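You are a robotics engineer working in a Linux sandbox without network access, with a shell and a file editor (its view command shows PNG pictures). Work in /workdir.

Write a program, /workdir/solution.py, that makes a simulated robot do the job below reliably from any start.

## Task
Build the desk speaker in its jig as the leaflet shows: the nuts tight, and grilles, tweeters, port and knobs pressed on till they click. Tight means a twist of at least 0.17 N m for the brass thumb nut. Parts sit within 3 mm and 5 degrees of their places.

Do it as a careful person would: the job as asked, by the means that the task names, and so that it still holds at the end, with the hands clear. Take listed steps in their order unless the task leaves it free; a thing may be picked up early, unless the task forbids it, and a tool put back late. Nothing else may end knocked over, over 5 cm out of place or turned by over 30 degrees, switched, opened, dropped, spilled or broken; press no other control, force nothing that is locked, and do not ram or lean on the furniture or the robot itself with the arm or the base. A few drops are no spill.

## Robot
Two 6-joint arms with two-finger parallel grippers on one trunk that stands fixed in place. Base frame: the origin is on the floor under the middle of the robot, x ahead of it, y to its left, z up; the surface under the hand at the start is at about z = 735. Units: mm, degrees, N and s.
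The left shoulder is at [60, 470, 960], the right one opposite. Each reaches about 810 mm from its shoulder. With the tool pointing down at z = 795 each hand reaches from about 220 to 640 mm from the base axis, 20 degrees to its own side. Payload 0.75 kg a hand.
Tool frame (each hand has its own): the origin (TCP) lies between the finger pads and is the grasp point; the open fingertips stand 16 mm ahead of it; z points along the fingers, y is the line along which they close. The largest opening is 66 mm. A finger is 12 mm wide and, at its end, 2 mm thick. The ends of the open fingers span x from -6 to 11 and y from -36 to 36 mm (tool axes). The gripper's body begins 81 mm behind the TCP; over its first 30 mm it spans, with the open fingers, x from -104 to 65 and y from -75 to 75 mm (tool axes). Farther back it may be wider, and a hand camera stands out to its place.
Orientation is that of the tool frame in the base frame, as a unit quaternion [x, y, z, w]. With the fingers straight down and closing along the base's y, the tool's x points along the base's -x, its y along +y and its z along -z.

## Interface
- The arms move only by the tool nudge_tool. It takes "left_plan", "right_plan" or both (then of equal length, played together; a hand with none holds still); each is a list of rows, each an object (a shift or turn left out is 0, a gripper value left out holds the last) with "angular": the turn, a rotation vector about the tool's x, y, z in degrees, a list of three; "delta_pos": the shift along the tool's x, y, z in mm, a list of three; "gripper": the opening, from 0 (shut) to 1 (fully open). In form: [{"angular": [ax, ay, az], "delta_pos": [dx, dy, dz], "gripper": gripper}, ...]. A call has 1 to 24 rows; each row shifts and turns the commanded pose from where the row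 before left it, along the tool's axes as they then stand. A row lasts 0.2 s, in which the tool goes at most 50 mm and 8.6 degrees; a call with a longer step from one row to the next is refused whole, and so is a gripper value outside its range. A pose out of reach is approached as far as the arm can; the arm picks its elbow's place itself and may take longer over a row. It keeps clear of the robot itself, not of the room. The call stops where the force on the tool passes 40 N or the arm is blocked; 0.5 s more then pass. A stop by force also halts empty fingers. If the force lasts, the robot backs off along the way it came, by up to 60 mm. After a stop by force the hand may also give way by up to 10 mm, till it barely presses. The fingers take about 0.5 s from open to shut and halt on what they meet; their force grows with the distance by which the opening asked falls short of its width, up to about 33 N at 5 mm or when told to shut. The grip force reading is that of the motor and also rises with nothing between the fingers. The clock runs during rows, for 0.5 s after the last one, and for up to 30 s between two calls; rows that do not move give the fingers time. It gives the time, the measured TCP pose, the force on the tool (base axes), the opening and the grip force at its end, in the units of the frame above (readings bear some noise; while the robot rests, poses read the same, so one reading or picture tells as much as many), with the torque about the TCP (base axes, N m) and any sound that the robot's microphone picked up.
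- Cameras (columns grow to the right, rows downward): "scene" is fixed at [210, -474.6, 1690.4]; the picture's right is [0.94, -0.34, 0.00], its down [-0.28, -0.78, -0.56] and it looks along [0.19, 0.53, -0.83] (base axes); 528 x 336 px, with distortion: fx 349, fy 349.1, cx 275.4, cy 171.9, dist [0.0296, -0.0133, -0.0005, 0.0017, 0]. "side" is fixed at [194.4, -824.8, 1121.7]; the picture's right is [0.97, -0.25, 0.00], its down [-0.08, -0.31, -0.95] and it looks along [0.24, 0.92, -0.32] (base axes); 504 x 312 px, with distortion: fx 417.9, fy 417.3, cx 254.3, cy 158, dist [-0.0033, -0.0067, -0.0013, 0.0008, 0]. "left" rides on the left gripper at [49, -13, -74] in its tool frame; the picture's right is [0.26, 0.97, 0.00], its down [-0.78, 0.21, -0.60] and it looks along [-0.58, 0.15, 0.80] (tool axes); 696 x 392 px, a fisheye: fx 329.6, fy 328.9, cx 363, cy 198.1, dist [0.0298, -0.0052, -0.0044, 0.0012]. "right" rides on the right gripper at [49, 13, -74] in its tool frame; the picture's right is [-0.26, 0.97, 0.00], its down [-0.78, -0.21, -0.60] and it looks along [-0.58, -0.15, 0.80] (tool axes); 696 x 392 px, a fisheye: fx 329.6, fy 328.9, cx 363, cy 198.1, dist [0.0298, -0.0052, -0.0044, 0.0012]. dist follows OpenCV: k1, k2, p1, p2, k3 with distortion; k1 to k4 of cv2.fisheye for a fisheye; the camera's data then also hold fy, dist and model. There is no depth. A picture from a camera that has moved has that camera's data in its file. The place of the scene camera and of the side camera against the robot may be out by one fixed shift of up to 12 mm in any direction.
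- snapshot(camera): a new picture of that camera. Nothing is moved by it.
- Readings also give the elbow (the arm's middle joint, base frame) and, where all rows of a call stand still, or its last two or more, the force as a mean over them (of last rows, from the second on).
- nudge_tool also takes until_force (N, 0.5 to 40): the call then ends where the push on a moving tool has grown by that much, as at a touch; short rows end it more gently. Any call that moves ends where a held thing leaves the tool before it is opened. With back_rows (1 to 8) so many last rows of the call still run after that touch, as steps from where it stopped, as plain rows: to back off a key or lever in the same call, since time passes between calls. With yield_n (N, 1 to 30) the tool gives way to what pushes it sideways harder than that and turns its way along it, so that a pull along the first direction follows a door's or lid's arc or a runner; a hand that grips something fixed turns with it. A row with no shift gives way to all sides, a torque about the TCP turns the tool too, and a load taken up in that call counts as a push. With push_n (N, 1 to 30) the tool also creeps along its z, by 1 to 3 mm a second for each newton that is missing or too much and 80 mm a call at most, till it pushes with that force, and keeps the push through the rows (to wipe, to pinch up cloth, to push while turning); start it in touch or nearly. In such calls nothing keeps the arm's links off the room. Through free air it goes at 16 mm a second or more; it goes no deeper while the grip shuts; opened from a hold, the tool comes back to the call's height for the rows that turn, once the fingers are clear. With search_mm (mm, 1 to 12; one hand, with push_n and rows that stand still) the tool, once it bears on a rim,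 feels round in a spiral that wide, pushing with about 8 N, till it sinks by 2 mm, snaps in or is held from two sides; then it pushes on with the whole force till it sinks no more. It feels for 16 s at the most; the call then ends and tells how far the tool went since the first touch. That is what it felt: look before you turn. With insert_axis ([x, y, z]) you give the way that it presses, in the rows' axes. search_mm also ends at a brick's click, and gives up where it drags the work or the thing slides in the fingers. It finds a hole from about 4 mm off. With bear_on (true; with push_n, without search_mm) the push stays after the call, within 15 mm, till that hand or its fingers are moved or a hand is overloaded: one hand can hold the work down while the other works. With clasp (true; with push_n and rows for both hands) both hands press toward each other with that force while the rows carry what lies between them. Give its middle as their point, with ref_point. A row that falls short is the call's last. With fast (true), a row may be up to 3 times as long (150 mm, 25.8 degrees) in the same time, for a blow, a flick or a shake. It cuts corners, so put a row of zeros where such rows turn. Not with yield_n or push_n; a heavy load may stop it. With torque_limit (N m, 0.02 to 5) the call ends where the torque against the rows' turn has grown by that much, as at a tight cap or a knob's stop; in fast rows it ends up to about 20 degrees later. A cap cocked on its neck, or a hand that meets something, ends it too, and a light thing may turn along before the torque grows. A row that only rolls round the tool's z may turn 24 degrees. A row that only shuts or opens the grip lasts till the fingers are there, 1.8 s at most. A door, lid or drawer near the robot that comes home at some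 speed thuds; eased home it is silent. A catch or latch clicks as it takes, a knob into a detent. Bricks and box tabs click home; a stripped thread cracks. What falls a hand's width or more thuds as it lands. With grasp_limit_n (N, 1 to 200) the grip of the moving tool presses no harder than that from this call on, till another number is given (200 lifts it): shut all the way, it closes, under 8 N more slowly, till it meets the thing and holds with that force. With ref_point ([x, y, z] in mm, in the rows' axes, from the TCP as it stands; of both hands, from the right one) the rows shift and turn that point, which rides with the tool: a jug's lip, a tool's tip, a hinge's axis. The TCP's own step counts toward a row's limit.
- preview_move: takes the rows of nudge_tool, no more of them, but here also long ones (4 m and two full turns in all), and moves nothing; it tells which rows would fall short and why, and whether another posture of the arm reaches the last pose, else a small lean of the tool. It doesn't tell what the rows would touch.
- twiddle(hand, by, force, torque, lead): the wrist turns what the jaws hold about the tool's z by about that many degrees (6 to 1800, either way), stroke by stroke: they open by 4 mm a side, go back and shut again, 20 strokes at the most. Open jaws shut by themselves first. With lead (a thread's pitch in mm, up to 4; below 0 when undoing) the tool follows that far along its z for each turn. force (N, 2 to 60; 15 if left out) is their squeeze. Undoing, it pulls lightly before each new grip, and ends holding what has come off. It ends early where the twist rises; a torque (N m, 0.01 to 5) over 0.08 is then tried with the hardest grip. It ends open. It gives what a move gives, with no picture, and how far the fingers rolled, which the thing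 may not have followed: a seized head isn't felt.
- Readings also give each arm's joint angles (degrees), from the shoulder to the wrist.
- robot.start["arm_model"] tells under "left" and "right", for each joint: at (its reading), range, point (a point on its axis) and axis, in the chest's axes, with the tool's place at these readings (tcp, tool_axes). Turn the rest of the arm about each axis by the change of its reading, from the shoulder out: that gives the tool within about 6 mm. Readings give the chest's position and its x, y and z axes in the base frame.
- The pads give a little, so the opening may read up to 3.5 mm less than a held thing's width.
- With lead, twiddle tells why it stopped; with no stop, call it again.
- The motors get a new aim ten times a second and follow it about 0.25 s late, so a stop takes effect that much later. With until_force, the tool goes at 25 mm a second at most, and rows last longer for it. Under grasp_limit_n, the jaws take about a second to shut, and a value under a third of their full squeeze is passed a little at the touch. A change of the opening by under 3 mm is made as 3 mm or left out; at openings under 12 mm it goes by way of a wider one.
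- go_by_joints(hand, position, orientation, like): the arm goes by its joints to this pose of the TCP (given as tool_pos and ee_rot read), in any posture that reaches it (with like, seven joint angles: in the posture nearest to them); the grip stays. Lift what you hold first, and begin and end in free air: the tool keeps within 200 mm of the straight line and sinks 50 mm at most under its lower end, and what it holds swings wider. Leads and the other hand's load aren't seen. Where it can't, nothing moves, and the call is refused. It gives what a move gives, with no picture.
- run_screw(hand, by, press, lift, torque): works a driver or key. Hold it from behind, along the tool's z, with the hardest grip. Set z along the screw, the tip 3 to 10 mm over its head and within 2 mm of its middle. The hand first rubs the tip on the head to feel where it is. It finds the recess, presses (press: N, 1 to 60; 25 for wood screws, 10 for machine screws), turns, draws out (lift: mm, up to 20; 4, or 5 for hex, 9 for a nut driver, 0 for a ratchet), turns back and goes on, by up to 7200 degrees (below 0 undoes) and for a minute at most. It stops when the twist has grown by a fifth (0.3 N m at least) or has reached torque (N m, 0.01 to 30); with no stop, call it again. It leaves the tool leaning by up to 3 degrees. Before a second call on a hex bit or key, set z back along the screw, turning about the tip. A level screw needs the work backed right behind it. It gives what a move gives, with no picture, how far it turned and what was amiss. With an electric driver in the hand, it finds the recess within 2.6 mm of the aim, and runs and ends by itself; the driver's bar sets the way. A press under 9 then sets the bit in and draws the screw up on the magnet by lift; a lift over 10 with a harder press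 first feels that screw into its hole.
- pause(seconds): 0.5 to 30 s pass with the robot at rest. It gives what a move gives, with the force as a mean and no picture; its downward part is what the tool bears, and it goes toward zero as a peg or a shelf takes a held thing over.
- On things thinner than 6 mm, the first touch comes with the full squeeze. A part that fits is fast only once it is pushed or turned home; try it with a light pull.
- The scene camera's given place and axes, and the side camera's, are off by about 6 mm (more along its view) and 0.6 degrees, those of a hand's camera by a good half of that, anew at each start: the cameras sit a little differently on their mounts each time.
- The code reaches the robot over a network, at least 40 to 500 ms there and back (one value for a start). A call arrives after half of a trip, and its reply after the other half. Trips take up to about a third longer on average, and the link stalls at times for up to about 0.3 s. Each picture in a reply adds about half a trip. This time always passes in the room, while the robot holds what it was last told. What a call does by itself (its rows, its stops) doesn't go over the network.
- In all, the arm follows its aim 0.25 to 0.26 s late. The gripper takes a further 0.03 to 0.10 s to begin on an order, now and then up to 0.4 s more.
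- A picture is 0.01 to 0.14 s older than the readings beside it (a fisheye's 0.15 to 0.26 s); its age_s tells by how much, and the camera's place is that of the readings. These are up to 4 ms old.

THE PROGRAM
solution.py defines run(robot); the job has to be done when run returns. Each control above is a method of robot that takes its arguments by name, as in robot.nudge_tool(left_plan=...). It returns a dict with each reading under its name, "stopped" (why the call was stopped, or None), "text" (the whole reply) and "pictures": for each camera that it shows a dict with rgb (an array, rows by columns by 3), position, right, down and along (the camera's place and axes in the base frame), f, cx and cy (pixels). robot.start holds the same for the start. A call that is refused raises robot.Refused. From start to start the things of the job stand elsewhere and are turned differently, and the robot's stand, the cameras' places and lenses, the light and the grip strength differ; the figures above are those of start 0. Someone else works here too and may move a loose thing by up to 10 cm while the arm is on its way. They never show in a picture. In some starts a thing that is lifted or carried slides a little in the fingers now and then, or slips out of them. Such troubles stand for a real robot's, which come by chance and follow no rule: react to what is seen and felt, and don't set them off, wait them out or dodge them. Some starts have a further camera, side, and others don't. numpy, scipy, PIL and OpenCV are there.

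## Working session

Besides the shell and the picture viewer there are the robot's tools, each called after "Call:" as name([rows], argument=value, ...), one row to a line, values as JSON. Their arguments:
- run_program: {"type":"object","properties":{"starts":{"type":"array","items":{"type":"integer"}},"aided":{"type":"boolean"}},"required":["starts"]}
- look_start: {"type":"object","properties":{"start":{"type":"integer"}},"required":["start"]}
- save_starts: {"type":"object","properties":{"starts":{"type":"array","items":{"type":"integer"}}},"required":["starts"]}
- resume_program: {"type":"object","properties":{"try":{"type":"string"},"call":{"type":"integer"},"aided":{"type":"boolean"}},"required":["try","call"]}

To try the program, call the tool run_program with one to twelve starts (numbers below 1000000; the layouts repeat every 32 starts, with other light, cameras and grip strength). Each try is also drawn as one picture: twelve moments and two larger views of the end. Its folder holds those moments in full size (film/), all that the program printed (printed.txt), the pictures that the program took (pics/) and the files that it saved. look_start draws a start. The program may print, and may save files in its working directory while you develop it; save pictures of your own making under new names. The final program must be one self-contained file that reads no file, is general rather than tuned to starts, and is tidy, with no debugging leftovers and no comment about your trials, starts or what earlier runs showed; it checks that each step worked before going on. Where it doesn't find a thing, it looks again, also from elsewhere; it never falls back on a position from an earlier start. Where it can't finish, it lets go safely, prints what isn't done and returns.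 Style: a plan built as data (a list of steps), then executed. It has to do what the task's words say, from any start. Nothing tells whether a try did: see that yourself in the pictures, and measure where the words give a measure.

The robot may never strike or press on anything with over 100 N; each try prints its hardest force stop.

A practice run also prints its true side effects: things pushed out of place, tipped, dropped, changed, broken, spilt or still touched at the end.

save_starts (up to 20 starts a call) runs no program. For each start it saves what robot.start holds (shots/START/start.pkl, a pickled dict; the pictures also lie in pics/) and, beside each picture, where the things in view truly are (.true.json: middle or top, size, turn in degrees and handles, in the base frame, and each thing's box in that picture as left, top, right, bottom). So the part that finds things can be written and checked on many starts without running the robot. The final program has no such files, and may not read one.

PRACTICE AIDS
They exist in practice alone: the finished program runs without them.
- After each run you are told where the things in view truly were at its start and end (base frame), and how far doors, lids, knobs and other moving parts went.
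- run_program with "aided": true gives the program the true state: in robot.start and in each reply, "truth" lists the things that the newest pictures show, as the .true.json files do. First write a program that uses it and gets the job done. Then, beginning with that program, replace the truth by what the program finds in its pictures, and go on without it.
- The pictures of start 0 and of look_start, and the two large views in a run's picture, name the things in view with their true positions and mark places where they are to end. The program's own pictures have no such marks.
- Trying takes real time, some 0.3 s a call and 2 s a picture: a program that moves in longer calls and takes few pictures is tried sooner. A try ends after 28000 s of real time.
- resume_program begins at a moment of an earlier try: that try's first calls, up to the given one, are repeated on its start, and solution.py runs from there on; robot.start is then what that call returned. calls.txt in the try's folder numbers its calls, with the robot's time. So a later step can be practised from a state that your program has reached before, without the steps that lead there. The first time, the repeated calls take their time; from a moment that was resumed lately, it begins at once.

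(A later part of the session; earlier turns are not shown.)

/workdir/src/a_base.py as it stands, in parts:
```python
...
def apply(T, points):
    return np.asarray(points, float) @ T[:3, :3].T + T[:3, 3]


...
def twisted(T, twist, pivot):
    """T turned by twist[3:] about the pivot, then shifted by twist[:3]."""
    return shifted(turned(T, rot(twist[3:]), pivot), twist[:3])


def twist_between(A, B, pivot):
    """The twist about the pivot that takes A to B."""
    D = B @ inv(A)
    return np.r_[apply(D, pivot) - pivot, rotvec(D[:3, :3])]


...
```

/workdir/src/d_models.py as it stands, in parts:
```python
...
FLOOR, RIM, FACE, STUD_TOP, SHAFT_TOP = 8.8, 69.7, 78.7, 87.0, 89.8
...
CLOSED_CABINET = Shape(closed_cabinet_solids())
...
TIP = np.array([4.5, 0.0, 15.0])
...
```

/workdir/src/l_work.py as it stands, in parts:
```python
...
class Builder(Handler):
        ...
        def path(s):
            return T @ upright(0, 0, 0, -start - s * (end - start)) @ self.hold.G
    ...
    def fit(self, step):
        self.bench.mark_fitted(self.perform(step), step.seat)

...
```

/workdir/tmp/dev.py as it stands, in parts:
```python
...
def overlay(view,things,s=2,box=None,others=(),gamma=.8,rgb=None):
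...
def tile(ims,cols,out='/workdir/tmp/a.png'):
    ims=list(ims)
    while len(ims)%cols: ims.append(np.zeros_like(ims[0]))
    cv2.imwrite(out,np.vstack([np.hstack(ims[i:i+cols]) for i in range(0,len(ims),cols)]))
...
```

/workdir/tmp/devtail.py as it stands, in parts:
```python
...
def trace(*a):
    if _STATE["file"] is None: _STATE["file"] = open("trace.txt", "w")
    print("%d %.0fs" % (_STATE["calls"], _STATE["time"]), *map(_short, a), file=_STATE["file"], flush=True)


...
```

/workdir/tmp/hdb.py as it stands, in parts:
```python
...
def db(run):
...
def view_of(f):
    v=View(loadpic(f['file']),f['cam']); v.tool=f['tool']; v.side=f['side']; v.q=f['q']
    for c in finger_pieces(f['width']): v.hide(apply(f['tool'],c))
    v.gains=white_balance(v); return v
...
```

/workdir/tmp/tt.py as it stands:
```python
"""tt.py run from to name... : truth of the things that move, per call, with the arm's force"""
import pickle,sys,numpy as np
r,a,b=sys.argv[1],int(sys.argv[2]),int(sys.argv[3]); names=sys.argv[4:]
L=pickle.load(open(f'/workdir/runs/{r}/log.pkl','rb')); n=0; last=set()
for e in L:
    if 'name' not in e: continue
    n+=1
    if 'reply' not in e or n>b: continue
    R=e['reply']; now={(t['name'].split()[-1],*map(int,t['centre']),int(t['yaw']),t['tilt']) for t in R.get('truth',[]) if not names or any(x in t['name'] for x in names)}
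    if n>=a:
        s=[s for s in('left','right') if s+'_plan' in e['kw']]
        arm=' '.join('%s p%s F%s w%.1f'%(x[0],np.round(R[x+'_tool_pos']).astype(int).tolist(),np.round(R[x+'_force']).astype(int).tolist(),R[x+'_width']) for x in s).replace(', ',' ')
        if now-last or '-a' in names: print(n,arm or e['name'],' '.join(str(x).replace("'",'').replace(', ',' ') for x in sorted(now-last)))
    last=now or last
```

```bash
cd /workdir/tmp; grep -E " host " ../runs/017_start0/trace.txt | cut -c1-120 | sed -n '8,26p'; python tt.py 017_start0 128 139 baffle | cut -c1-200; ls ../runs/017_start0/o01[45]*; cat ov.py | head -30
```

```text
151 319s host 0.71 69 [1.74 -1.23 1.34 -0.30 -0.27 0.06]
168 354s host 0.62 82 [1.55 -1.17 1.47 -0.33 -0.24 0.18]
184 389s host 0.68 77 [2.01 -1.66 1.55 0.06 0.03 0.16]
186 391s host 0.71 70 [2.39 -1.31 1.60 -0.05 -0.04 -0.00]
198 417s host 0.62 80 [1.97 -0.75 1.01 -0.32 -0.23 -0.00]
215 452s host 0.69 84 [0.26 -1.00 1.31 -0.21 -0.20 0.35]
217 454s host 0.69 70 [0.42 -0.73 1.39 -0.25 -0.19 0.31]
232 490s host 0.60 79 [0.40 0.08 1.49 -0.28 -0.24 0.30]
249 525s host 0.71 79 [1.88 -0.70 1.52 0.21 -0.10 0.21]
251 527s host 0.72 71 [1.84 0.01 1.38 -0.14 -0.17 -0.02]
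266 558s host 0.66 87 [2.31 0.44 1.20 -0.31 -0.25 -0.19]
283 590s host 0.65 78 [0.59 -0.17 1.36 -0.16 -0.18 0.30]
285 592s host 0.72 73 [0.64 0.37 1.17 -0.25 -0.29 0.19]
300 624s host 0.63 80 [0.13 0.74 1.43 -0.19 -0.24 0.33]
303 633s host 0.59 72 [-0.38 0.90 1.28 -0.27 -0.12 0.44]
306 643s host 0.61 77 [-0.26 0.88 1.30 -0.33 -0.27 0.34]
309 652s host 0.58 72 [-0.25 0.80 1.32 -0.28 -0.26 0.39]
319 669s host 0.58 72 [-0.24 0.97 1.32 -0.36 -0.24 0.37]
329 688s host 0.58 73 [-0.33 0.75 1.32 -0.30 -0.24 0.37]
128 l p[428 128 842] F[2 -1 2] w30.1 (baffle 482 127 832 -90 1)
129 l p[426 130 838] F[2 -2 0] w29.9 (baffle 481 129 827 -90 0)
130 l p[427 129 836] F[0 0 4] w29.9 (baffle 481 129 825 -90 1)
131 l p[426 130 835] F[-4 3 -1] w29.9 (baffle 480 130 824 -90 0)
132 l p[427 129 834] F[-10 8 -1] w29.9 (baffle 481 129 822 -90 0)
133 l p[428 129 829] F[0 0 1] w29.9 (baffle 481 129 818 -90 0)
134 l p[428 129 827] F[0 0 2] w29.9 (baffle 481 129 815 -90 0)
135 l p[428 129 823] F[1 -1 1] w29.9 (baffle 481 129 812 -90 0)
136 l p[428 129 822] F[-1 1 6] w29.9 (baffle 481 129 811 -90 0)
137 l p[427 130 842] F[0 0 -5] w38.0 (baffle 481 129 809 -90 0)
../runs/017_start0/o0141_sight.jpg
../runs/017_start0/o0143_sight.jpg
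../runs/017_start0/o0149_held.jpg
../runs/017_start0/o0149_host.jpg
../runs/017_start0/o0151_held.jpg
../runs/017_start0/o0151_host.jpg
import sys,cv2,numpy as np
# ov.py run cols name... (overlay jpgs; optional crop via env C=x0,y0,x1,y1 ; scale S)
import os
run=sys.argv[1]; cols=int(sys.argv[2]); ims=[]
S=float(os.environ.get('S',0.6)); C=os.environ.get('C')
import glob
for n in sys.argv[3:]:
    r=run
    if '/' in n: r,n=n.split('/'); r=run.split('_')[0]+'_start'+r
    num,_,tag=n.partition('_')
    f=sorted(glob.glob(f'/workdir/runs/{r}/o{int(num):04d}_{tag}*.jpg'))[-1]
    im=cv2.imread(f)
    if C: x0,y0,x1,y1=map(int,C.split(',')); im=im[y0:y1,x0:x1]
    im=cv2.resize(im,None,fx=S,fy=S,interpolation=cv2.INTER_AREA)
    cv2.putText(im,r[-2:].strip('t')+' '+os.path.basename(f)[1:-4],(4,16),0,.5,(0,255,255),1,cv2.LINE_AA); ims.append(im)
while len(ims)%cols: ims.append(ims[0]*0)
cv2.imwrite('/workdir/tmp/a.png',np.vstack([np.hstack(ims[i:i+cols]) for i in range(0,len(ims),cols)]))
```

```bash
cd /workdir/tmp; S=0.5 python ov.py 017_start0 2 149_host 151_host 151_held 168_host
```

```text
(no output)
```

View /workdir/tmp/a.png

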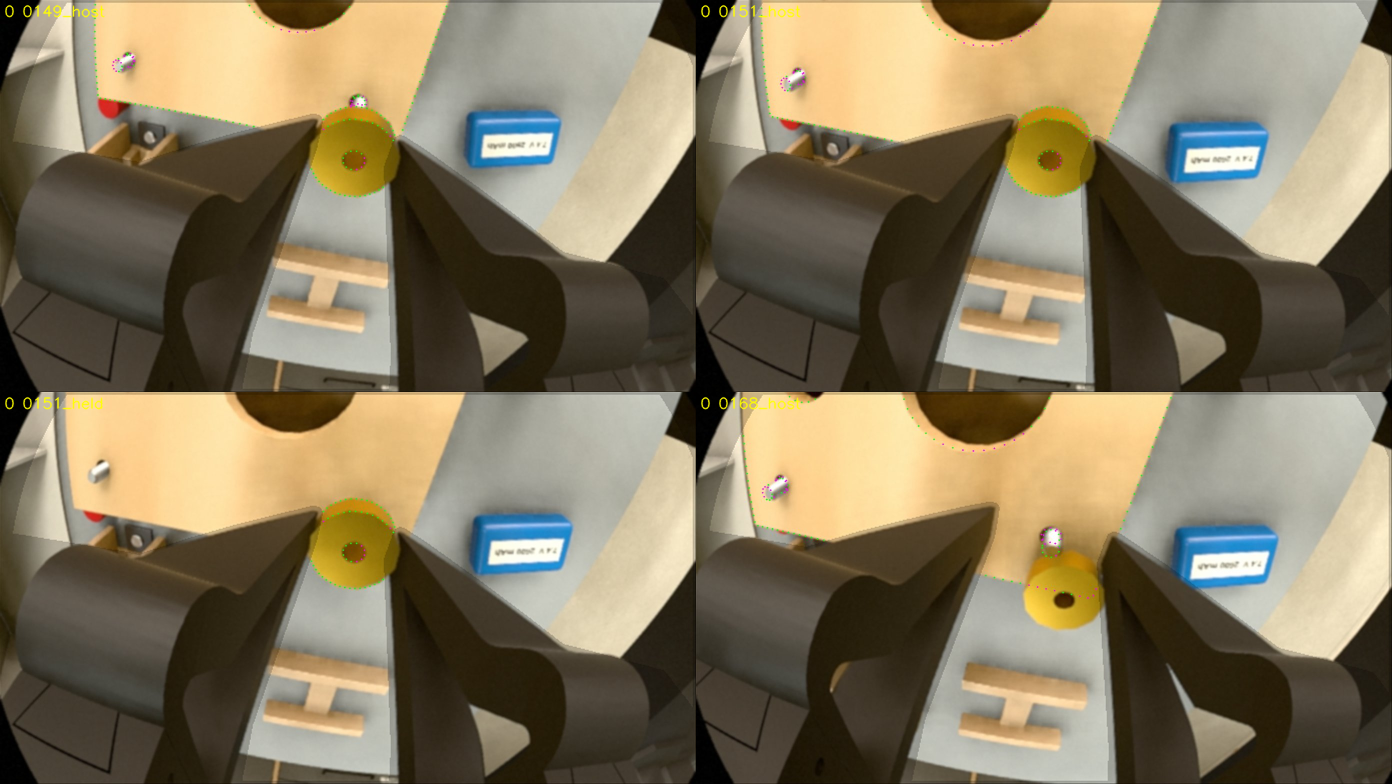

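```bash
cd /workdir/tmp; cat hdb.py; cat ../src/c_view.py | sed -n '1,157p'
```

```text
"""database of fits with prior and truth"""
from dev import *
import os,re
KINDS={k.name:k for k in (BATTERY,AMPLIFIER,DIVIDER,PAD,BAFFLE,NUT,DRIVER,GRILLE,TWEETER,PORT,KNOB)}
NAMES.update(port='port',knob='knob')
def nums(s): return np.array([float(x) for x in re.findall(r'-?\d+\.?\d*',s)])
def db(run):
    L=pickle.load(open(f'/workdir/runs/{run}/log.pkl','rb'))
    files=sorted((f for f in glob.glob(f'/workdir/runs/{run}/pics/*.png') if not os.path.basename(f).startswith('000')),key=lambda f:int(os.path.basename(f).split('_')[0]))
    tr={}; legs=[]
    for l in open(f'/workdir/runs/{run}/trace.txt'):
        w=l.split()
        if len(w)<3 or not w[0].isdigit(): continue
        if w[2] in('sight','held','seated'): tr[(int(w[0]),w[2])]=(w[3],nums(' '.join(w[4:])))
        if w[2]=='LEG': legs.append((int(w[0]),w[3],w[5],w[6],int(w[7])))
    k=-1; out=[]; width={}; truth=[]; lastleg=None
    for l in L:
        if l.get('name')=='snapshot' and 'reply' in l: k+=1
        if 'reply' in l:
            width.update({h:l['reply'][h+'_width'] for h in SIDES if h+'_width' in l['reply']}); truth=l['reply'].get('truth',truth)
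        if 'fit' in l:
            f=dict(l,run=run,file=files[k],width=width[l['side']],truth=truth)
            if (l['call'],l['fit']) in tr:
                f['name'],n=tr[(l['call'],l['fit'])]; f['n']=n; kind=KINDS[f['name']]; T=l['poses'][0]
                f['leg']=[g for g in legs if g[0]<l['call']][-1]
                c=apply(T,kind.middle); cands=[t for t in truth if NAMES[kind.name] in t['name'] and np.linalg.norm(np.array(t['centre'])-c)<40]
                f['true']=min(cands,key=lambda t:np.linalg.norm(np.array(t['centre'])-c)) if cands else None
                if l['fit']=='held':
                    f['slid']=n[8]>n[0]+.12; tw=np.kron(np.eye(2),l['tool'][:3,:3])@(n[9:15] if f['slid'] else n[2:8]); pads=apply(l['tool'],PINCH)
                    f['prior']=turned(shifted(T,-tw[:3]),rot(tw[3:]).T,pads); f['first']=f['leg']!=lastleg; lastleg=f['leg']
            out.append(f)
    return out
def view_of(f):
    v=View(loadpic(f['file']),f['cam']); v.tool=f['tool']; v.side=f['side']; v.q=f['q']
    for c in finger_pieces(f['width']): v.hide(apply(f['tool'],c))
    v.gains=white_balance(v); return v
def crop(f,T,z,half,size=330,things=None,label=''):
    v=view_of(f); c=v.project(apply(T,(0,0,z))); r=max(12,half*329/np.linalg.norm(apply(T,(0,0,z))-v.eye)); s=size/2/r
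    if things: im=overlay(v,things,s,(c[0]-r,c[1]-r,c[0]+r+1,c[1]+r+1))[:size,:size]
    else:
        im=(255*(loadpic(f['file'])['rgb']/255.)**.75).astype(np.uint8)[...,::-1]
        im=cv2.warpAffine(im,np.array([[s,0,-(c[0]-r)*s],[0,s,-(c[1]-r)*s]]),(size,size),flags=cv2.INTER_CUBIC)
    im=np.ascontiguousarray(im); cv2.putText(im,'%s %d %s %s'%(f['run'][4:].replace('start',''),f['call'],f['fit'],label),(3,12),0,.42,(0,255,255),1); return im
def runs(n): return sorted((os.path.basename(d) for d in glob.glob(f'/workdir/runs/{n}_start*') if os.path.isdir(d)),key=lambda r:int(r.split('start')[1]))
def alldb(n):
    p=f'/workdir/tmp/db{n}.pkl'
    if not os.path.exists(p): pickle.dump([f for r in runs(n) for f in db(r)],open(p,'wb'))
    return pickle.load(open(p,'rb'))

# ---------------------------------------------------------------------------------------------
# Pictures, and fitting shapes to their edges
# ---------------------------------------------------------------------------------------------

class Fit:
    """A fitted pose: how well it is pinned down, and what share of its edges was found."""

    def __init__(self, T, information=None, share=0.0, count=0):
        self.T, self.information, self.share, self.count = T, information, share, count


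class View:
    """One picture of a hand's fisheye camera, with the camera's pose T."""

    def __init__(self, picture, T):
        self.T = T
        self.image = cv2.GaussianBlur(picture["rgb"].astype(np.float32), (0, 0), 0.7)
        self.focal = np.array([picture["f"], picture.get("fy", picture["f"])])
        self.centre = np.array([picture["cx"], picture["cy"]])
        self.dist = np.asarray(picture["dist"], float)
        self.size = np.array(self.image.shape[1::-1])
        self.free = np.zeros(self.image.shape[:2], np.uint8)
        cv2.circle(self.free, tuple(int(c) for c in self.centre), int(1.08 * self.focal[0]), 1, -1)
        self.free[:3] = self.free[-3:] = self.free[:, :3] = self.free[:, -3:] = 0

    @property
    def eye(self):
        return self.T[:3, 3]

    def _bent(self, angle):
        return angle * np.polyval(np.r_[self.dist[::-1], 1], angle ** 2)

    def project(self, points):
        local = (points - self.eye) @ self.T[:3, :3]
        radius = np.maximum(np.hypot(local[..., 0], local[..., 1]), 1e-9)
        angle = np.arctan2(radius, local[..., 2])
        bent = np.where(angle < 1.4, self._bent(angle), angle + 0.1)
        return self.centre + self.focal * local[..., :2] * (bent / radius)[..., None]

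    def rays(self, pixels):
        flat = (np.asarray(pixels, float) - self.centre) / self.focal
        bent = np.maximum(np.linalg.norm(flat, axis=-1), 1e-9)
        angle = bent
        for _ in range(4):
            angle = angle + bent - self._bent(angle)
        local = np.concatenate([flat * (np.sin(angle) / bent)[..., None], np.cos(angle)[..., None]], -1)
        return local @ self.T[:3, :3].T

    def on_level(self, pixels, z):
        rays = self.rays(pixels)
        return self.eye + rays * ((z - self.eye[2]) / np.minimum(rays[..., 2:], -1e-3))

    def sample(self, pixels, image=None):
        image = self.image if image is None else image
        grid = np.asarray(pixels, np.float32).reshape(len(pixels), -1, 2)
        values = cv2.remap(image, grid, None, cv2.INTER_LINEAR, borderMode=cv2.BORDER_REPLICATE)
        return values.reshape(np.shape(pixels)[:-1] + image.shape[2:])

    def shows(self, pixels):
        u = np.clip(np.rint(pixels), 0, self.size - 1).astype(int)
        return self.free[u[..., 1], u[..., 0]] > 0

    def hide(self, corners, margin=7):
        """Takes a convex piece of the hand out of what the picture is said to show."""
        along = np.linspace(0, 1, 6)[:, None, None, None]
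        pixels = self.project((corners[:, None] * along + corners[None] * (1 - along)).reshape(-1, 3))
        hull = cv2.convexHull(np.rint(pixels).astype(np.int32))
        cv2.fillConvexPoly(self.free, hull, 0)
        cv2.polylines(self.free, [hull], True, 0, margin)

    def normals(self, points, tangents):
        pixels = self.project(points)
        along = unit(self.project(points + 0.1 * tangents) - pixels)
        return pixels, np.c_[-along[:, 1], along[:, 0]]

    def edge_offsets(self, pixels, normals, steps, reach):
        """How far along its normal each edge lies in the picture, and how marked it is."""
        offsets = np.arange(-reach - 1.5, reach + 1.6, 0.5)
        line = pixels[:, None] + offsets[None, :, None] * normals[:, None]
        aside = np.c_[normals[:, 1], -normals[:, 0]][:, None]
        profile = sum(self.sample(line + k * aside) for k in (-1.2, 0, 1.2)) / 3
        change = profile[:, 2:] - profile[:, :-2]
        size = np.linalg.norm(change, axis=2)
        agreement = np.einsum("nkc,nc->nk", change, steps) / (size + 1e-3) + ~steps.any(1)[:, None]
        slope = size * np.clip(0.25 + 1.5 * agreement, 0, 1) * self.shows(line[:, 1:-1])
        middle = slope[:, 1:-1]
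        peak = (middle >= slope[:, :-2]) & (middle > slope[:, 2:])
        marked = middle / (np.linalg.norm(profile[:, 2:-2], axis=2) + 60)
        merit = np.minimum(marked, 0.1) * peak * np.exp(-0.8 * (offsets[2:-2] / reach) ** 2)
        i, k = np.arange(len(pixels)), merit.argmax(1)
        a, b, c = slope[i, k], slope[i, k + 1], slope[i, k + 2]
        fine = np.clip(0.25 * (c - a) / np.maximum(2 * b - a - c, 1e-6), -0.3, 0.3)
        return offsets[2:-2][k] + fine, marked[i, k] * peak[i, k]

    def fit(self, shape, start, leeway, pivot=None, others=(), reaches=(6, 3, 2), prior=None):
        """Moves the shape from its start pose onto the picture's edges.

        leeway: how far the pose may be from the prior, as a twist about the pivot."""
        prior = start if prior is None else prior
        pivot = prior[:3, 3] if pivot is None else pivot
        stiffness = np.diag(1 / np.square(leeway)) if np.ndim(leeway) == 1 else np.linalg.inv(leeway)
        twist = twist_between(prior, start, pivot)
        for reach in reaches:
            T = twisted(prior, twist, pivot)
            rows, steps = shape.seen(self, T, others)
            if len(rows) < 6:
                return Fit(T)
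            points = apply(T, rows[:, :3])
            pixels, normals = self.normals(points, rows[:, 3:6] @ T[:3, :3].T)
            offsets, marked = self.edge_offsets(pixels, normals, steps, reach)
            pull = np.stack([((self.project(points + 0.1 * e) - pixels) * normals).sum(1) * 10
                             for e in np.eye(3)], 1)
            J = np.hstack([pull, np.radians(np.cross(points - pivot - twist[:3], pull))])
            trust = np.clip((marked - 0.012) / 0.04, 0, 1) * min(1.0, 60 / len(rows))
            change = np.zeros(6)
            for scale in np.geomspace(reach, max(0.5, reach / 6), 7):
                weight = trust / (1 + ((offsets - J @ change) / scale) ** 2) ** 2 / max(0.5, reach / 6) ** 2
                information = J.T @ (J * weight[:, None])
                change = np.linalg.solve(information + stiffness, J.T @ (weight * offsets) - stiffness @ twist)
            twist = twist_between(prior, twisted(T, change, pivot + twist[:3]), pivot)
        found = (np.abs(offsets - J @ change) < 1.0) & (marked > 0.02)
        return Fit(twisted(prior, twist, pivot), information, found.mean(), int(found.sum()))

    def best_shifts(self, shape, T, radius, others=(), count=1):
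        """The shifts in the picture that lay most of the shape's edges on matching ones."""
        rows, steps = shape.seen(self, T, others, most=300)
        if len(rows) < 6:
            return []
        pick = np.linspace(0, len(rows) - 1, min(len(rows), 250)).astype(int)
        rows, steps = rows[pick], steps[pick]
        pixels, normals = self.normals(apply(T, rows[:, :3]), rows[:, 3:6] @ T[:3, :3].T)
        soft = cv2.GaussianBlur(self.image, (0, 0), 1.5)
        scale = (self.free / (np.linalg.norm(soft, axis=2) + 60))[..., None].astype(np.float32)
        slopes = np.dstack([np.gradient(soft, axis=1) * scale, np.gradient(soft, axis=0) * scale])
        slopes = np.pad(slopes, ((radius, radius), (radius, radius), (0, 0)))
        total = np.zeros((radius + 1, radius + 1), np.float32)
        for (u, v), normal, step in zip(np.rint(pixels).astype(int), normals, steps):
            patch = slopes[v:v + 2 * radius + 1:2, u:u + 2 * radius + 1:2]
            across = patch[..., :3] * np.float32(normal[0]) + patch[..., 3:] * np.float32(normal[1])
            total += np.clip(across @ np.float32(step) if step.any() else np.abs(across).sum(2) / 2, -0.01, 0.03)
        peaks = np.argwhere(total == cv2.dilate(total, np.ones((5, 5))))
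        peaks = peaks[np.argsort(-total[tuple(peaks.T)])[:count]]
        return [(total[v, u] / len(rows) / 0.03, pixels.mean(0), 2.0 * np.array([u, v]) - radius)
                for v, u in peaks]

    def search(self, shape, prior, leeway, pivot, radius, others=(), variants=(), tries=2):
        """Fits a shape that may be far from its prior in the picture."""
        starts = []
        for T in (prior, *variants):
            for score, middle, shift in self.best_shifts(shape, T, radius, others, tries):
                a, b = self.rays([middle, middle + shift])
                starts.append((score, turned(T, rot(np.degrees(np.cross(a, b))), self.eye)))
        starts.sort(key=lambda start: -start[0])
        fits = [self.fit(shape, T, leeway, pivot, others, (12, 8, 5, 3, 2), prior) for _, T in starts[:tries]]
        return max(fits, key=lambda fit: fit.share, default=Fit(prior))
```

```bash
cd /workdir/tmp; cat > t45.py <<'E'
from hdb import *
D=[f for f in db('017_start0') if f['fit']=='host' and f['call'] in (149,151,168,186)]
ims=[]
for f in D:
    v=view_of(f); T=f['poses'][0]; tip=apply(f['tool'],TIP)
    for lw in ([3,3,2.5,.7,.7,1],[10,10,10,5,5,5]):
        best=max((v.fit(CLOSED_CABINET,twisted(T,np.array(t,float),tip),lw,tip,(),(12,8,5,3,2),T) for t in [(0,0,0,0,0,0),(-2,4,0,0,0,0),(-2,4,-3,0,0,0),(-2,4,3,0,0,0),(-2,4,-6,0,0,0)]),key=lambda x:x.share)
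        print(f['call'],round(best.share,2),best.count,twist_between(T,best.T,tip).round(1),apply(best.T,(-50,120,FACE)).round(1))
    if f['call'] in(149,168): ims+=[overlay(v,[(CLOSED_CABINET,U)],1.6,(60,0,490,200)) for U in (T,best.T)]
tile(ims,2)
E
python t45.py
```

```text
149 0.63 86 [-0.  -0.1  0.   0.  -0.   0. ] [433.5 251.6 814.5]
149 0.63 86 [-0.  -0.1  0.   0.1  0.   0. ] [433.5 251.6 814.5]
151 0.53 71 [-0.  -0.1  0.  -0.   0.   0. ] [433.7 251.9 814.3]
151 0.53 71 [ 0.  -0.1  0.1 -0.   0.   0.1] [433.8 251.9 814.4]
168 0.64 84 [ 0. -0.  0. -0.  0.  0.] [433.5 252.1 814.5]
168 0.64 84 [-0. -0.  0. -0.  0.  0.] [433.5 252.1 814.5]
186 0.54 72 [ 0.  -0.1  0.1  0.   0.   0.1] [434.3 251.9 814.7]
186 0.54 72 [ 0.  -0.1  0.1  0.   0.   0. ] [434.3 251.9 814.7]
```

View /workdir/tmp/a.png

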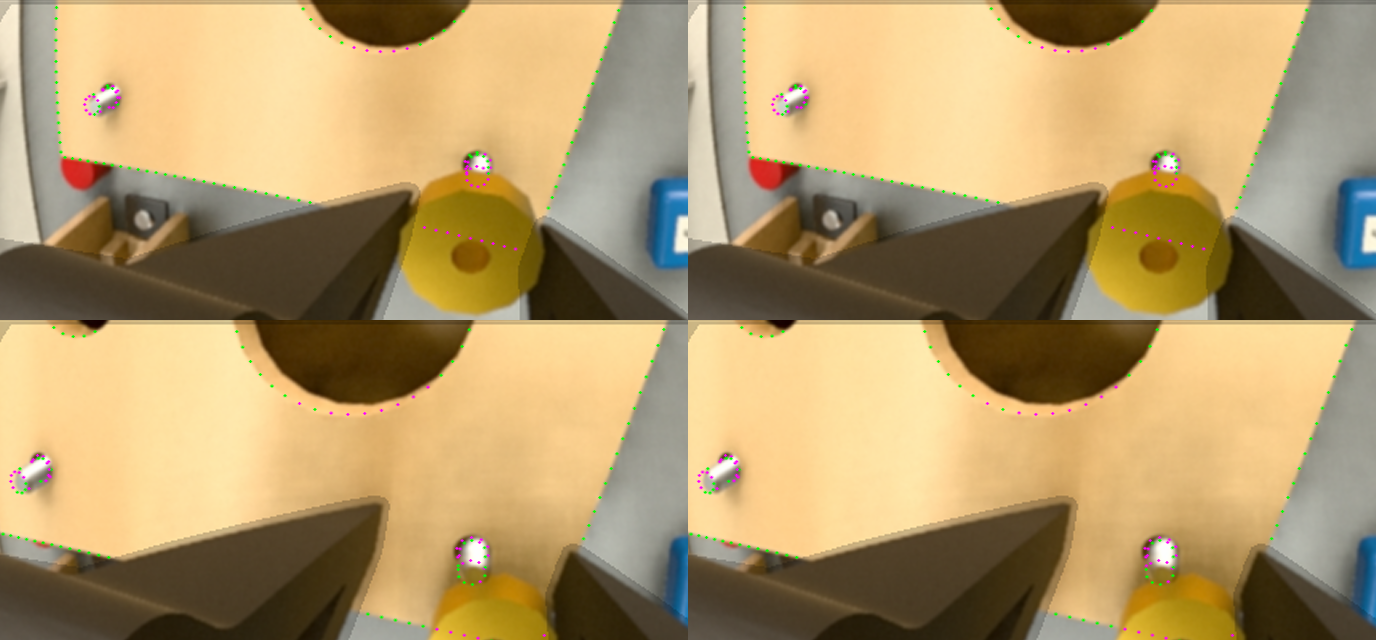

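```bash
cd /workdir/tmp; cat > t42.py <<'E'
import pickle,numpy as np,sys,glob,os,re
np.set_printoptions(suppress=True,precision=1,linewidth=200)
LAY=pickle.load(open('lay.pkl','rb'))
for d in sorted(glob.glob(f'/workdir/runs/{sys.argv[1]}_start*')):
    if not os.path.isdir(d): continue
    s=int(d.split('start')[1]); L=[e for e in pickle.load(open(d+'/log.pkl','rb')) if 'name' in e]; C=LAY[s%32][1][:2,3]
    def state(n):
        T=L[n-1].get('reply',{}).get('truth',[]); B=[t for t in T if 'baffle' in t['name']]; 
        r=L[n-1].get('reply',{})
        N=[t for t in T if 'nut' in t['name'] and t['centre'][2]>812]
        P=sorted([t['centre'][:2] for t in T if 'pad' in t['name'] and t['centre'][2]>752],key=lambda c:c[1])
        if not B or not N: return None
        N.sort(key=lambda t:np.linalg.norm(np.subtract(t['centre'][:2],r[side+'_tool_pos'][:2])))
        o=np.array(N[0]['centre'][:2])-B[0]['centre'][:2]; o=o-np.sign(o)*(50,120)
        return o.astype(int),int(N[0]['centre'][2]-820),N[0]['tilt'],np.array(B[0]['centre'][:2])-C,np.array(P),int(N[0]['yaw'])
    last=None
    for l in open(d+'/trace.txt'):
        w=l.split()
        if len(w)>3 and w[2]=='LEG': side=w[6]; pitch=w[7]
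        if len(w)>3 and w[2] in('line','settle'): last=int(w[0])
        if len(w)>3 and w[2]=='first':
            n=int(w[0]); S=[state(k) for k in range(last,n+1)]
            if any(x is None for x in S): continue
            t=['(%d %d)z%d'%(*x[0],x[1])+('t%d'%x[2] if x[2]>1 else '') for x in S]
            print(s,last,side[0],pitch,' '.join(t),'| cab',(S[-1][3]-S[0][3]).astype(int),'pads',(S[-1][4]-S[0][4]).ravel().astype(int) if len(S[0][4])==len(S[-1][4]) else '')
E
python t42.py 017; python t40.py 017 2>&1 | cut -c1-260
```

```text
0 153 l 0 (2 -2)z11 (1 -8)z4t47 (1 -8)z4t47 (0 -8)z4t46 (0 -8)z4t46 (4 -9)z4t44 (-2 -8)z5t41 (4 -11)z3t39 (-8 13)z0 | cab [1 0] pads [0 0]
0 187 l 0 (2 -2)z15t180 (4 -5)z6t147 (5 -4)z6t146 (5 -3)z7t138 (5 -3)z7t138 (7 -5)z7t139 (3 0)z6t140 (6 -6)z6t140 (3 -4)z8t140 (-2 4)z6t141 | cab [0 0] pads [0 0]
0 221 l 0 (1 -2)z15t180 (-1 -1)z0t180 (-1 -1)z0t180 (-1 -1)z0t180 (-1 -1)z0t180 (0 -1)z0t180 (-1 0)z1t180 (0 -1)z1t180 (-2 0)z1t180 (-1 0)z1t180 | cab [0 0] pads [0 1]
0 255 l 0 (2 -1)z16t180 (5 -3)z6t147 (5 -3)z6t147 (4 0)z6t149 (4 0)z6t149 (3 0)z6t149 (2 0)z6t149 (5 -2)z6t148 (2 0)z6t148 (-2 4)z6t141 | cab [0 0] pads [0 0]
0 289 l 0 (1 -1)z14t180 (4 0)z6t149 (4 0)z6t149 (4 0)z6t148 (3 1)z6t148 (5 -1)z6t147 (3 0)z6t144 (5 -2)z6t144 (2 0)z6t147 (-3 2)z6t148 | cab [0 1] pads [0 0]
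11 151 l 8 (-1 1)z10 (1 0)z6 (1 0)z6 (1 0)z6 (0 0)z6 (0 1)z6 (1 0)z6 (0 0)z7 (0 0)z6 | cab [-1  0] pads [0 0]
11 216 r 0 (-2 -2)z10 (-3 -2)z8t6 (-2 -1)z8t6 (-3 -2)z8t5 (0 0)z6 (0 0)z6 (0 0)z6 (0 0)z7 (0 0)z6 | cab [-1 -2] pads [-3 -2]
12 225 l -10 (-1 1)z10 (0 0)z6 (0 0)z6 (-1 0)z6 (-1 0)z6 (0 0)z6 (0 0)z6 (0 0)z6 | cab [-2  2] pads [-2  2]
12 290 r 0 (0 -2)z11 (0 1)z6 (0 1)z6 (0 0)z6 (0 0)z6 (0 0)z6 (0 0)z6 | cab [ 0 -2] pads [ 0 -2]
13 211 l 0 (-1 1)z10 (-1 0)z6 (-1 0)z6 (0 0)z6 (-1 1)z6 (-1 1)z6 (-1 0)z7 (-1 0)z6 (-1 1)z7 (-1 1)z6 | cab [0 0] pads [1 1]
14 217 l 0 (-1 -1)z13 (0 1)z6 (0 1)z6 (0 1)z6 (0 1)z6 (0 0)z6 (0 0)z7 (1 1)z6 (-1 0)z7 (0 0)z6 | cab [-1  2] pads [0 1]
15 98 l 0 (0 0)z10 (0 0)z6 (0 0)z6 (0 0)z6 (0 1)z6 (0 1)z6 | cab [0 0] pads []
15 168 r 8 (0 2)z10 (0 1)z6 (0 1)z6 (0 1)z6 (0 1)z6 (0 1)z6 | cab [0 0] pads []
19 209 l 20 (0 -1)z11 (1 -1)z9 (0 1)z6 (0 1)z6 (0 1)z6 (0 1)z6 (-1 1)z6 (-1 1)z6 | cab [0 1] pads [0 1]
2 124 l 0 (-2 -1)z10 (0 -2)z8 (-2 1)z9t4 (0 1)z6 (-1 1)z6 | cab [ 1 -1] pads []
21 174 r 0 (1 0)z10 (0 1)z6 (0 1)z6 (0 1)z6 (0 1)z6 (1 1)z6 (1 0)z6 | cab [1 0] pads [ 2 -1]
26 240 l 0 (0 0)z9 (0 1)z6 (0 1)z6 (0 1)z6 (0 1)z6 (-1 1)z7 (0 0)z6 (0 1)z6 | cab [0 2] pads [1 1]
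6 173 l 0 (0 -1)z11 (0 0)z7 (0 0)z6 (0 1)z7 (0 0)z6 (0 1)z7 (0 0)z6 (0 0)z7 (0 0)z6 | cab [-1  2] pads [0 1]
6 256 r 0 (0 4)z21 (1 3)z26 (0 2)z29 (4 5)z35 (-4 2)z34 (3 7)z35 (-2 -1)z34 (-1 -1)z43t2 | cab [0 0] pads [0 0]
6 293 r 0 (0 3)z9 (0 4)z8t5 (0 4)z8t6 (1 0)z12t16 (3 8)z21t18 (-3 1)z20t17 (3 7)z21t18 (-2 0)z19t17 (1 0)z27t16 | cab [0 1] pads [-1  3]
6 335 r 0 (-5 3)z20 (-4 4)z18 (-3 4)z18t2 (-4 4)z18t2 (-4 4)z18t2 (-2 6)z18t2 (-7 1)z18t3 (-2 5)z18t2 (-8 0)z18t3 (-4 2)z16t2 | cab [-2 -2] pads [-4 -2]
7 174 l 0 (-1 0)z11 (0 0)z6 (0 0)z6 (0 0)z6 (0 0)z6 (0 0)z6 (0 0)z6 (1 0)z6 (-1 0)z7 (-1 0)z6 | cab [0 1] pads [0 1]
7 242 r 0 (1 -3)z12 (1 -4)z7t16 (1 -3)z7t18 (0 0)z6 (0 0)z6 (0 0)z6 (0 0)z6 (0 0)z6 (1 0)z6 | cab [ 0 -1] pads [0 0]
```

```bash
cd /workdir/tmp; sed -n '/^290 /,/^336 /p' ../runs/017_start12/trace.txt | grep -v " host \| places " | cut -c1-130 | tail -32; python tt.py 017_start12 322 332 nut | cut -c1-200; sed -n '/^200 /,/^212 /p' ../runs/017_start21/trace.txt | grep -v " host \| places " | cut -c1-130; python tt.py 017_start21 200 212 nut | cut -c1-200; head -20 t40.py
```

```text
290 627s settle [0.25 0.07 0.00 0.04 -0.10 0.03]
293 631s dropped [0.28 1.05 6.77 0.13 0.04 -0.02] 23.90
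294 632s lean [0.13 1.10 6.80 0.16 0.01 -0.01]
295 635s scrub 0 -1.77 1.74 3.74 [-0.05 -0.02 -0.35]
296 638s first stroke 240 [-0.55 2.29 0.55 0.01 0.40 120.8] 0.06
298 642s seated nut 0.72 69 0.44 [0.07 0.47 5.29 1.21 -0.90 0.00]
299 647s stroke 4.25 0.01 [0.80 -3.17 3.29 -0.42 0.61 119.9] 22.90
301 651s seated nut 0.85 82 0.52 [0.09 0.36 1.45 0.24 -0.38 0.00]
302 656s stroke 4.70 0.04 [1.82 -3.10 4.29 -0.43 0.91 120.5] 22.90
304 660s seated nut 0.78 75 0.47 [0.05 0.45 0.32 0.25 -0.36 0.00]
305 665s stroke 4.36 0.05 [1.08 -0.89 4.62 -0.63 0.12 120.1] 22.90
307 669s seated nut 0.89 85 0.55 [-0.12 0.44 0.01 0.12 0.14 0.00]
308 674s stroke 3.81 0.05 [1.93 -2.97 3.99 -0.51 0.60 120.0] 22.90
310 678s seated nut 0.79 76 0.48 [-0.08 0.43 0.00 0.18 0.16 -0.00]
311 682s stroke 3.24 0.05 [1.15 -2.54 3.17 -0.43 0.83 120.3] 22.90
313 686s seated nut 0.77 74 0.47 [0.18 0.35 0.31 0.18 -0.74 -0.00]
314 691s stroke 2.89 0.05 [1.57 -1.81 1.68 -0.46 0.76 120.4] 22.90
316 695s seated nut 0.78 75 0.47 [0.25 0.09 0.35 -0.42 -0.75 0.00]
317 700s stroke 2.57 0.03 [0.48 -1.97 2.58 -0.50 0.62 120.5] 22.90
319 704s seated nut 0.75 72 0.46 [0.19 0.06 0.18 -1.08 0.15 0.00]
320 709s stroke 2.13 0.01 [0.20 -0.27 1.01 -0.52 0.20 120.3] 22.90
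322 713s seated nut 0.74 71 0.46 [0.30 0.17 -0.13 -0.57 -0.58 0.00]
325 718s tighten 10.00 -0.06 [0.82 -0.24 0.15 0.02 -0.10 -9.99] 23.60
326 719s tighten 20.00 -0.05 [0.83 -0.62 0.23 -0.07 -0.05 -20.2] 23.60
327 720s tighten 30.00 -0.05 [0.78 -0.61 0.13 0.14 -0.17 -30.0] 23.60
328 721s tighten 40.00 0.01 [0.57 -0.34 0.02 0.14 -0.20 -40.0] 23.20
329 722s tighten 50.00 0.02 [0.32 -0.30 0.01 0.19 -0.20 -49.6] 23.20
330 726s SAID nudge_tool stopped in row 14 (right hand): the held thing left the tool; the commanded pose is now the measured one 
330 726s stroke 1.48 -0.01 [6.70 -15.1 1.58 -0.30 1.75 119.6] 14.60
331 728s LOST nut it is not on its stud
323 r p[425 -90 836] F[6 7 1] w24.2 (nut 429 -89 821 129 0)
325 r p[425 -89 836] F[-10 -11 2] w23.6 (nut 429 -89 821 119 0)
326 r p[426 -89 836] F[-2 -4 4] w23.6 (nut 429 -89 821 110 0)
327 r p[426 -89 836] F[-6 -8 3] w23.6 (nut 429 -89 821 100 0)
328 r p[426 -88 836] F[-6 -8 2] w23.2 (nut 429 -89 821 91 0)
329 r p[427 -87 836] F[-5 -6 1] w23.2 (nut 429 -89 821 82 0)
330 r p[436 -110 836] F[-2 -2 1] w14.6 (nut 431 -89 820 -18 0) (nut 431 151 820 151 0)
200 451s stroke 2.16 0.02 [0.90 -2.56 1.57 -0.86 1.18 134.9] 22.80
202 455s seated nut 0.66 63 0.36 [0.39 0.59 -0.33 0.42 -0.41 0.00]
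205 459s tighten 10.00 -0.04 [-1.19 -0.99 0.45 -0.30 0.32 -10.2] 22.10
206 460s tighten 20.00 0.05 [-0.70 -0.68 0.20 -0.04 0.10 -19.9] 22.10
207 461s tighten 30.00 -0.00 [-0.55 -0.37 -0.10 -0.10 -0.21 -29.8] 22.10
208 462s tighten 40.00 0.01 [0.06 -0.22 0.12 -0.09 -0.28 -40.2] 22.10
209 464s tighten 50.00 -0.07 [-0.25 -0.12 0.20 0.14 -0.24 -50.1] 22.10
210 468s SAID nudge_tool stopped in row 13 (right hand): the held thing left the tool; the commanded pose is now the measured one 
210 468s stroke 1.40 0.05 [5.57 -17.0 0.93 -0.50 2.46 134.4] 12.30
211 470s LOST nut it is not on its stud
215 477s look for nut [435.1 -207.6 814.8] True [429.7 -193.1 815.4]
215 477s LEG nut 3.27 screw_on right 0 225 [429.7 -193.1 815.4] 30.00 [430.2 -192.1 813.0] 149.58
217 480s sight nut 0.99 96 0.87 [0.42 0.35 0.05 0.08 -0.13 0.00]
219 483s sight nut 0.96 92 0.76 [0.33 -0.05 0.04 -0.02 -0.10 -0.00]
220 485s down [0.52 -0.17 1.26]
221 487s shut 24.50 6.30 [0.74 0.08 1.49]
222 489s SAID nudge_tool stopped in row 4 (right hand): the held thing left the tool; the commanded pose is now the measured one s
222 489s LOST nut it slipped out of the fingers
226 494s look for nut [430.0 -191.5 842.2] True [427.9 -194.0 815.5]
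226 494s LEG nut 3.27 screw_on right 0 225 [427.9 -194.0 815.5] 30.00 [430.2 -192.1 813.0] 149.58
228 497s sight nut 0.98 95 0.86 [0.09 0.38 0.04 0.09 -0.03 0.00]
230 499s sight nut 0.94 90 0.74 [0.00 0.07 -0.06 -0.03 -0.07 0.00]
231 502s down [-0.53 0.09 -0.28]
232 504s shut 24.50 7.30 [-0.14 0.19 0.71]
233 506s SAID nudge_tool stopped in row 4 (right hand): the held thing left the tool; the commanded pose is now the measured one s
233 506s LOST nut it slipped out of the fingers
237 510s look for nut [428.1 -193.5 841.1] True [428.1 -194.7 815.3]
237 510s LEG nut 3.27 screw_on right 0 225 [428.1 -194.7 815.3] 30.00 [430.2 -192.1 813.0] 149.58
239 513s sight nut 0.99 96 0.87 [0.22 0.69 0.33 0.15 -0.06 0.00]
241 516s sight nut 0.95 91 0.74 [-0.20 -0.14 0.09 0.10 -0.07 0.00]
242 518s down [0.42 0.88 0.53]
243 520s shut 24.50 8.00 [-0.21 0.26 0.82]
244 522s SAID nudge_tool stopped in row 4 (right hand): the held thing left the tool; the commanded pose is now the measured one s
244 522s LOST nut it slipped out of the fingers
248 526s look for nut [428.5 -193.1 841.0] True [428.1 -194.4 815.2]
248 526s LEG nut 3.27 screw_on right 0 225 [428.1 -194.4 815.2] 30.00 [430.2 -192.1 813.0] 149.58
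250 529s sight nut 0.98 95 0.87 [0.16 0.63 0.24 0.08 -0.09 -0.00]
252 532s sight nut 0.95 91 0.74 [-0.05 0.08 0.03 -0.02 0.01 0.00]
253 534s down [-0.20 -0.23 0.47]
254 536s shut 24.60 5.80 [0.12 -0.26 1.49]
255 538s SAID nudge_tool stopped in row 4 (right hand): the held thing left the tool; the commanded pose is now the measured one s
255 538s LOST nut it slipped out of the fingers
259 542s look for nut [427.6 -193.7 840.0] True [427.9 -194.9 815.3]
259 542s LEG nut 3.27 screw_on right 0 225 [427.9 -194.9 815.3] 30.00 [430.2 -192.1 813.0] 149.58
261 545s sight nut 0.98 95 0.87 [0.12 0.23 0.04 -0.03 -0.13 -0.00]
263 548s sight nut 0.95 91 0.75 [0.49 0.39 0.20 0.00 -0.08 0.00]
264 550s down [-0.06 -0.09 -0.02]
265 552s shut 24.50 7.00 [-0.22 0.16 0.49]
266 554s SAID nudge_tool stopped in row 4 (right hand): the held thing left the tool; the commanded pose is now the measured one s
266 554s LOST nut it slipped out of the fingers
270 558s look for nut [428.8 -193.1 841.7] True [428.0 -195.0 815.2]
270 558s LEG nut 3.27 screw_on right 0 225 [428.0 -195.0 815.2] 30.00 [430.2 -192.1 813.0] 149.58
272 562s sight nut 0.98 95 0.86 [-0.01 0.49 0.30 0.07 -0.09 0.00]
274 564s sight nut 0.96 92 0.75 [-0.01 -0.15 0.13 -0.03 -0.08 -0.00]
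275 567s down [-0.28 0.20 -0.27]
276 568s shut 24.50 8.40 [0.10 0.18 1.24]
277 570s SAID nudge_tool stopped in row 4 (right hand): the held thing left the tool; the commanded pose is now the measured one s
277 570s LOST nut it slipped out of the fingers
281 574s look for nut [427.2 -194.0 839.9] True [428.0 -194.7 815.1]
281 574s LEG nut 3.27 screw_on right 0 225 [428.0 -194.7 815.1] 30.00 [430.2 -192.1 813.0] 149.58
283 578s sight nut 0.98 95 0.87 [0.14 0.41 0.36 0.15 -0.07 0.00]
285 580s sight nut 0.93 89 0.74 [-0.09 0.19 0.13 0.04 -0.05 0.00]
286 582s down [-0.27 -0.15 1.20]
287 584s shut 24.60 5.80 [-0.14 -0.18 1.39]
288 586s SAID nudge_tool stopped in row 4 (right hand): the held thing left the tool; the commanded pose is now the measured one s
288 586s LOST nut it slipped out of the fingers
292 590s look for nut [427.6 -194.3 841.1] True [427.8 -194.9 815.3]
292 590s LEG nut 3.27 screw_on right 0 225 [427.8 -194.9 815.3] 30.00 [430.2 -192.1 813.0] 149.58
294 593s sight nut 0.98 95 0.87 [0.37 0.07 0.38 0.15 -0.10 -0.00]
296 596s sight nut 0.96 92 0.76 [-0.18 0.15 -0.01 -0.04 -0.01 0.00]
297 598s down [-0.28 0.10 0.09]
298 600s shut 24.60 4.20 [0.09 0.29 1.07]
299 602s SAID nudge_tool stopped in row 4 (right hand): the held thing left the tool; the commanded pose is now the measured one s
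299 602s LOST nut it slipped out of the fingers
303 606s look for nut [427.4 -194.0 840.4] True [428.0 -195.0 815.1]
303 606s FAILED nut the nut could not be brought to its place
200 r p[432 -194 833] F[5 3 0] w22.8 (nut 431 -189 821 -52 0)
203 r p[426 -186 833] F[7 5 0] w22.7 (nut 431 -189 821 -53 0)
205 r p[426 -186 834] F[-9 -7 3] w22.1 (nut 430 -189 821 -63 0)
206 r p[427 -185 833] F[-6 -6 4] w22.1 (nut 430 -189 821 -72 0)
207 r p[428 -184 833] F[-8 -6 3] w22.1 (nut 430 -189 821 -82 0)
208 r p[429 -183 833] F[-8 -7 3] w22.1 (nut 430 -189 821 -93 0)
209 r p[429 -183 833] F[0 0 0] w22.1 (nut 430 -189 821 -103 0)
210 r p[437 -209 833] F[0 0 6] w12.3 (nut 431 -189 820 165 0)
import pickle,numpy as np,sys,glob,os
np.set_printoptions(suppress=True,precision=1,linewidth=200)
run=sys.argv[1]; LAY=pickle.load(open('lay.pkl','rb'))
for s in sorted(int(d.split('start')[1]) for d in glob.glob(f'/workdir/runs/{run}_start*') if os.path.isdir(d)):
    L=pickle.load(open(f'/workdir/runs/{run}_start{s}/log.pkl','rb')); n=0; C=LAY[s%32][1][:2,3]; rows=[]
    for e in L:
        if 'name' not in e: continue
        n+=1; T=e.get('reply',{}).get('truth',[])
        inside=lambda t:abs(t['centre'][1]-C[1])<135 and abs(t['centre'][0]-C[0])<65
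        P=sorted([t['centre'] for t in T if 'pad' in t['name'] and t['centre'][2]<762 and inside(t)],key=lambda c:c[1])
        ref=[(np.array([0,np.sign(t['centre'][1]-C[1])*42]),t['centre'][:2]) for t in T if 'divider' in t['name'] and inside(t) and t['centre'][2]<777]
        ref+=[(np.sign(np.array(t['centre'][:2])-C)*(50,120),t['centre'][:2]) for t in T if 'nut' in t['name'] and inside(t) and t['centre'][2]<822]
        yaws=[(t['yaw']+45)%90-45 for t in T if ('divider' in t['name'] or 'baffle' in t['name']) and inside(t) and t['centre'][2]<812]
        if len(P)==2 and len(ref)>=2:
            a=np.array([r[0] for r in ref],float); b=np.array([r[1] for r in ref],float); a0,b0=a.mean(0),b.mean(0); A,B=a-a0,b-b0
            th=np.sum(A[:,0]*B[:,1]-A[:,1]*B[:,0])/(np.sum(A*A)+3000); R=np.array([[1,-th],[th,1]])
            rows.append([n,len(ref),np.degrees(th),*(b0-R@a0-C)]+[v for p,k in zip(P,(-1,1)) for v in R.T@(np.array(p[:2])-b0)+a0-(0,84.5*k)])
    if rows:
        rows=np.array(rows); print('==',s)
        for ch in np.array_split(rows,5): print('  ',ch.mean(0))
```

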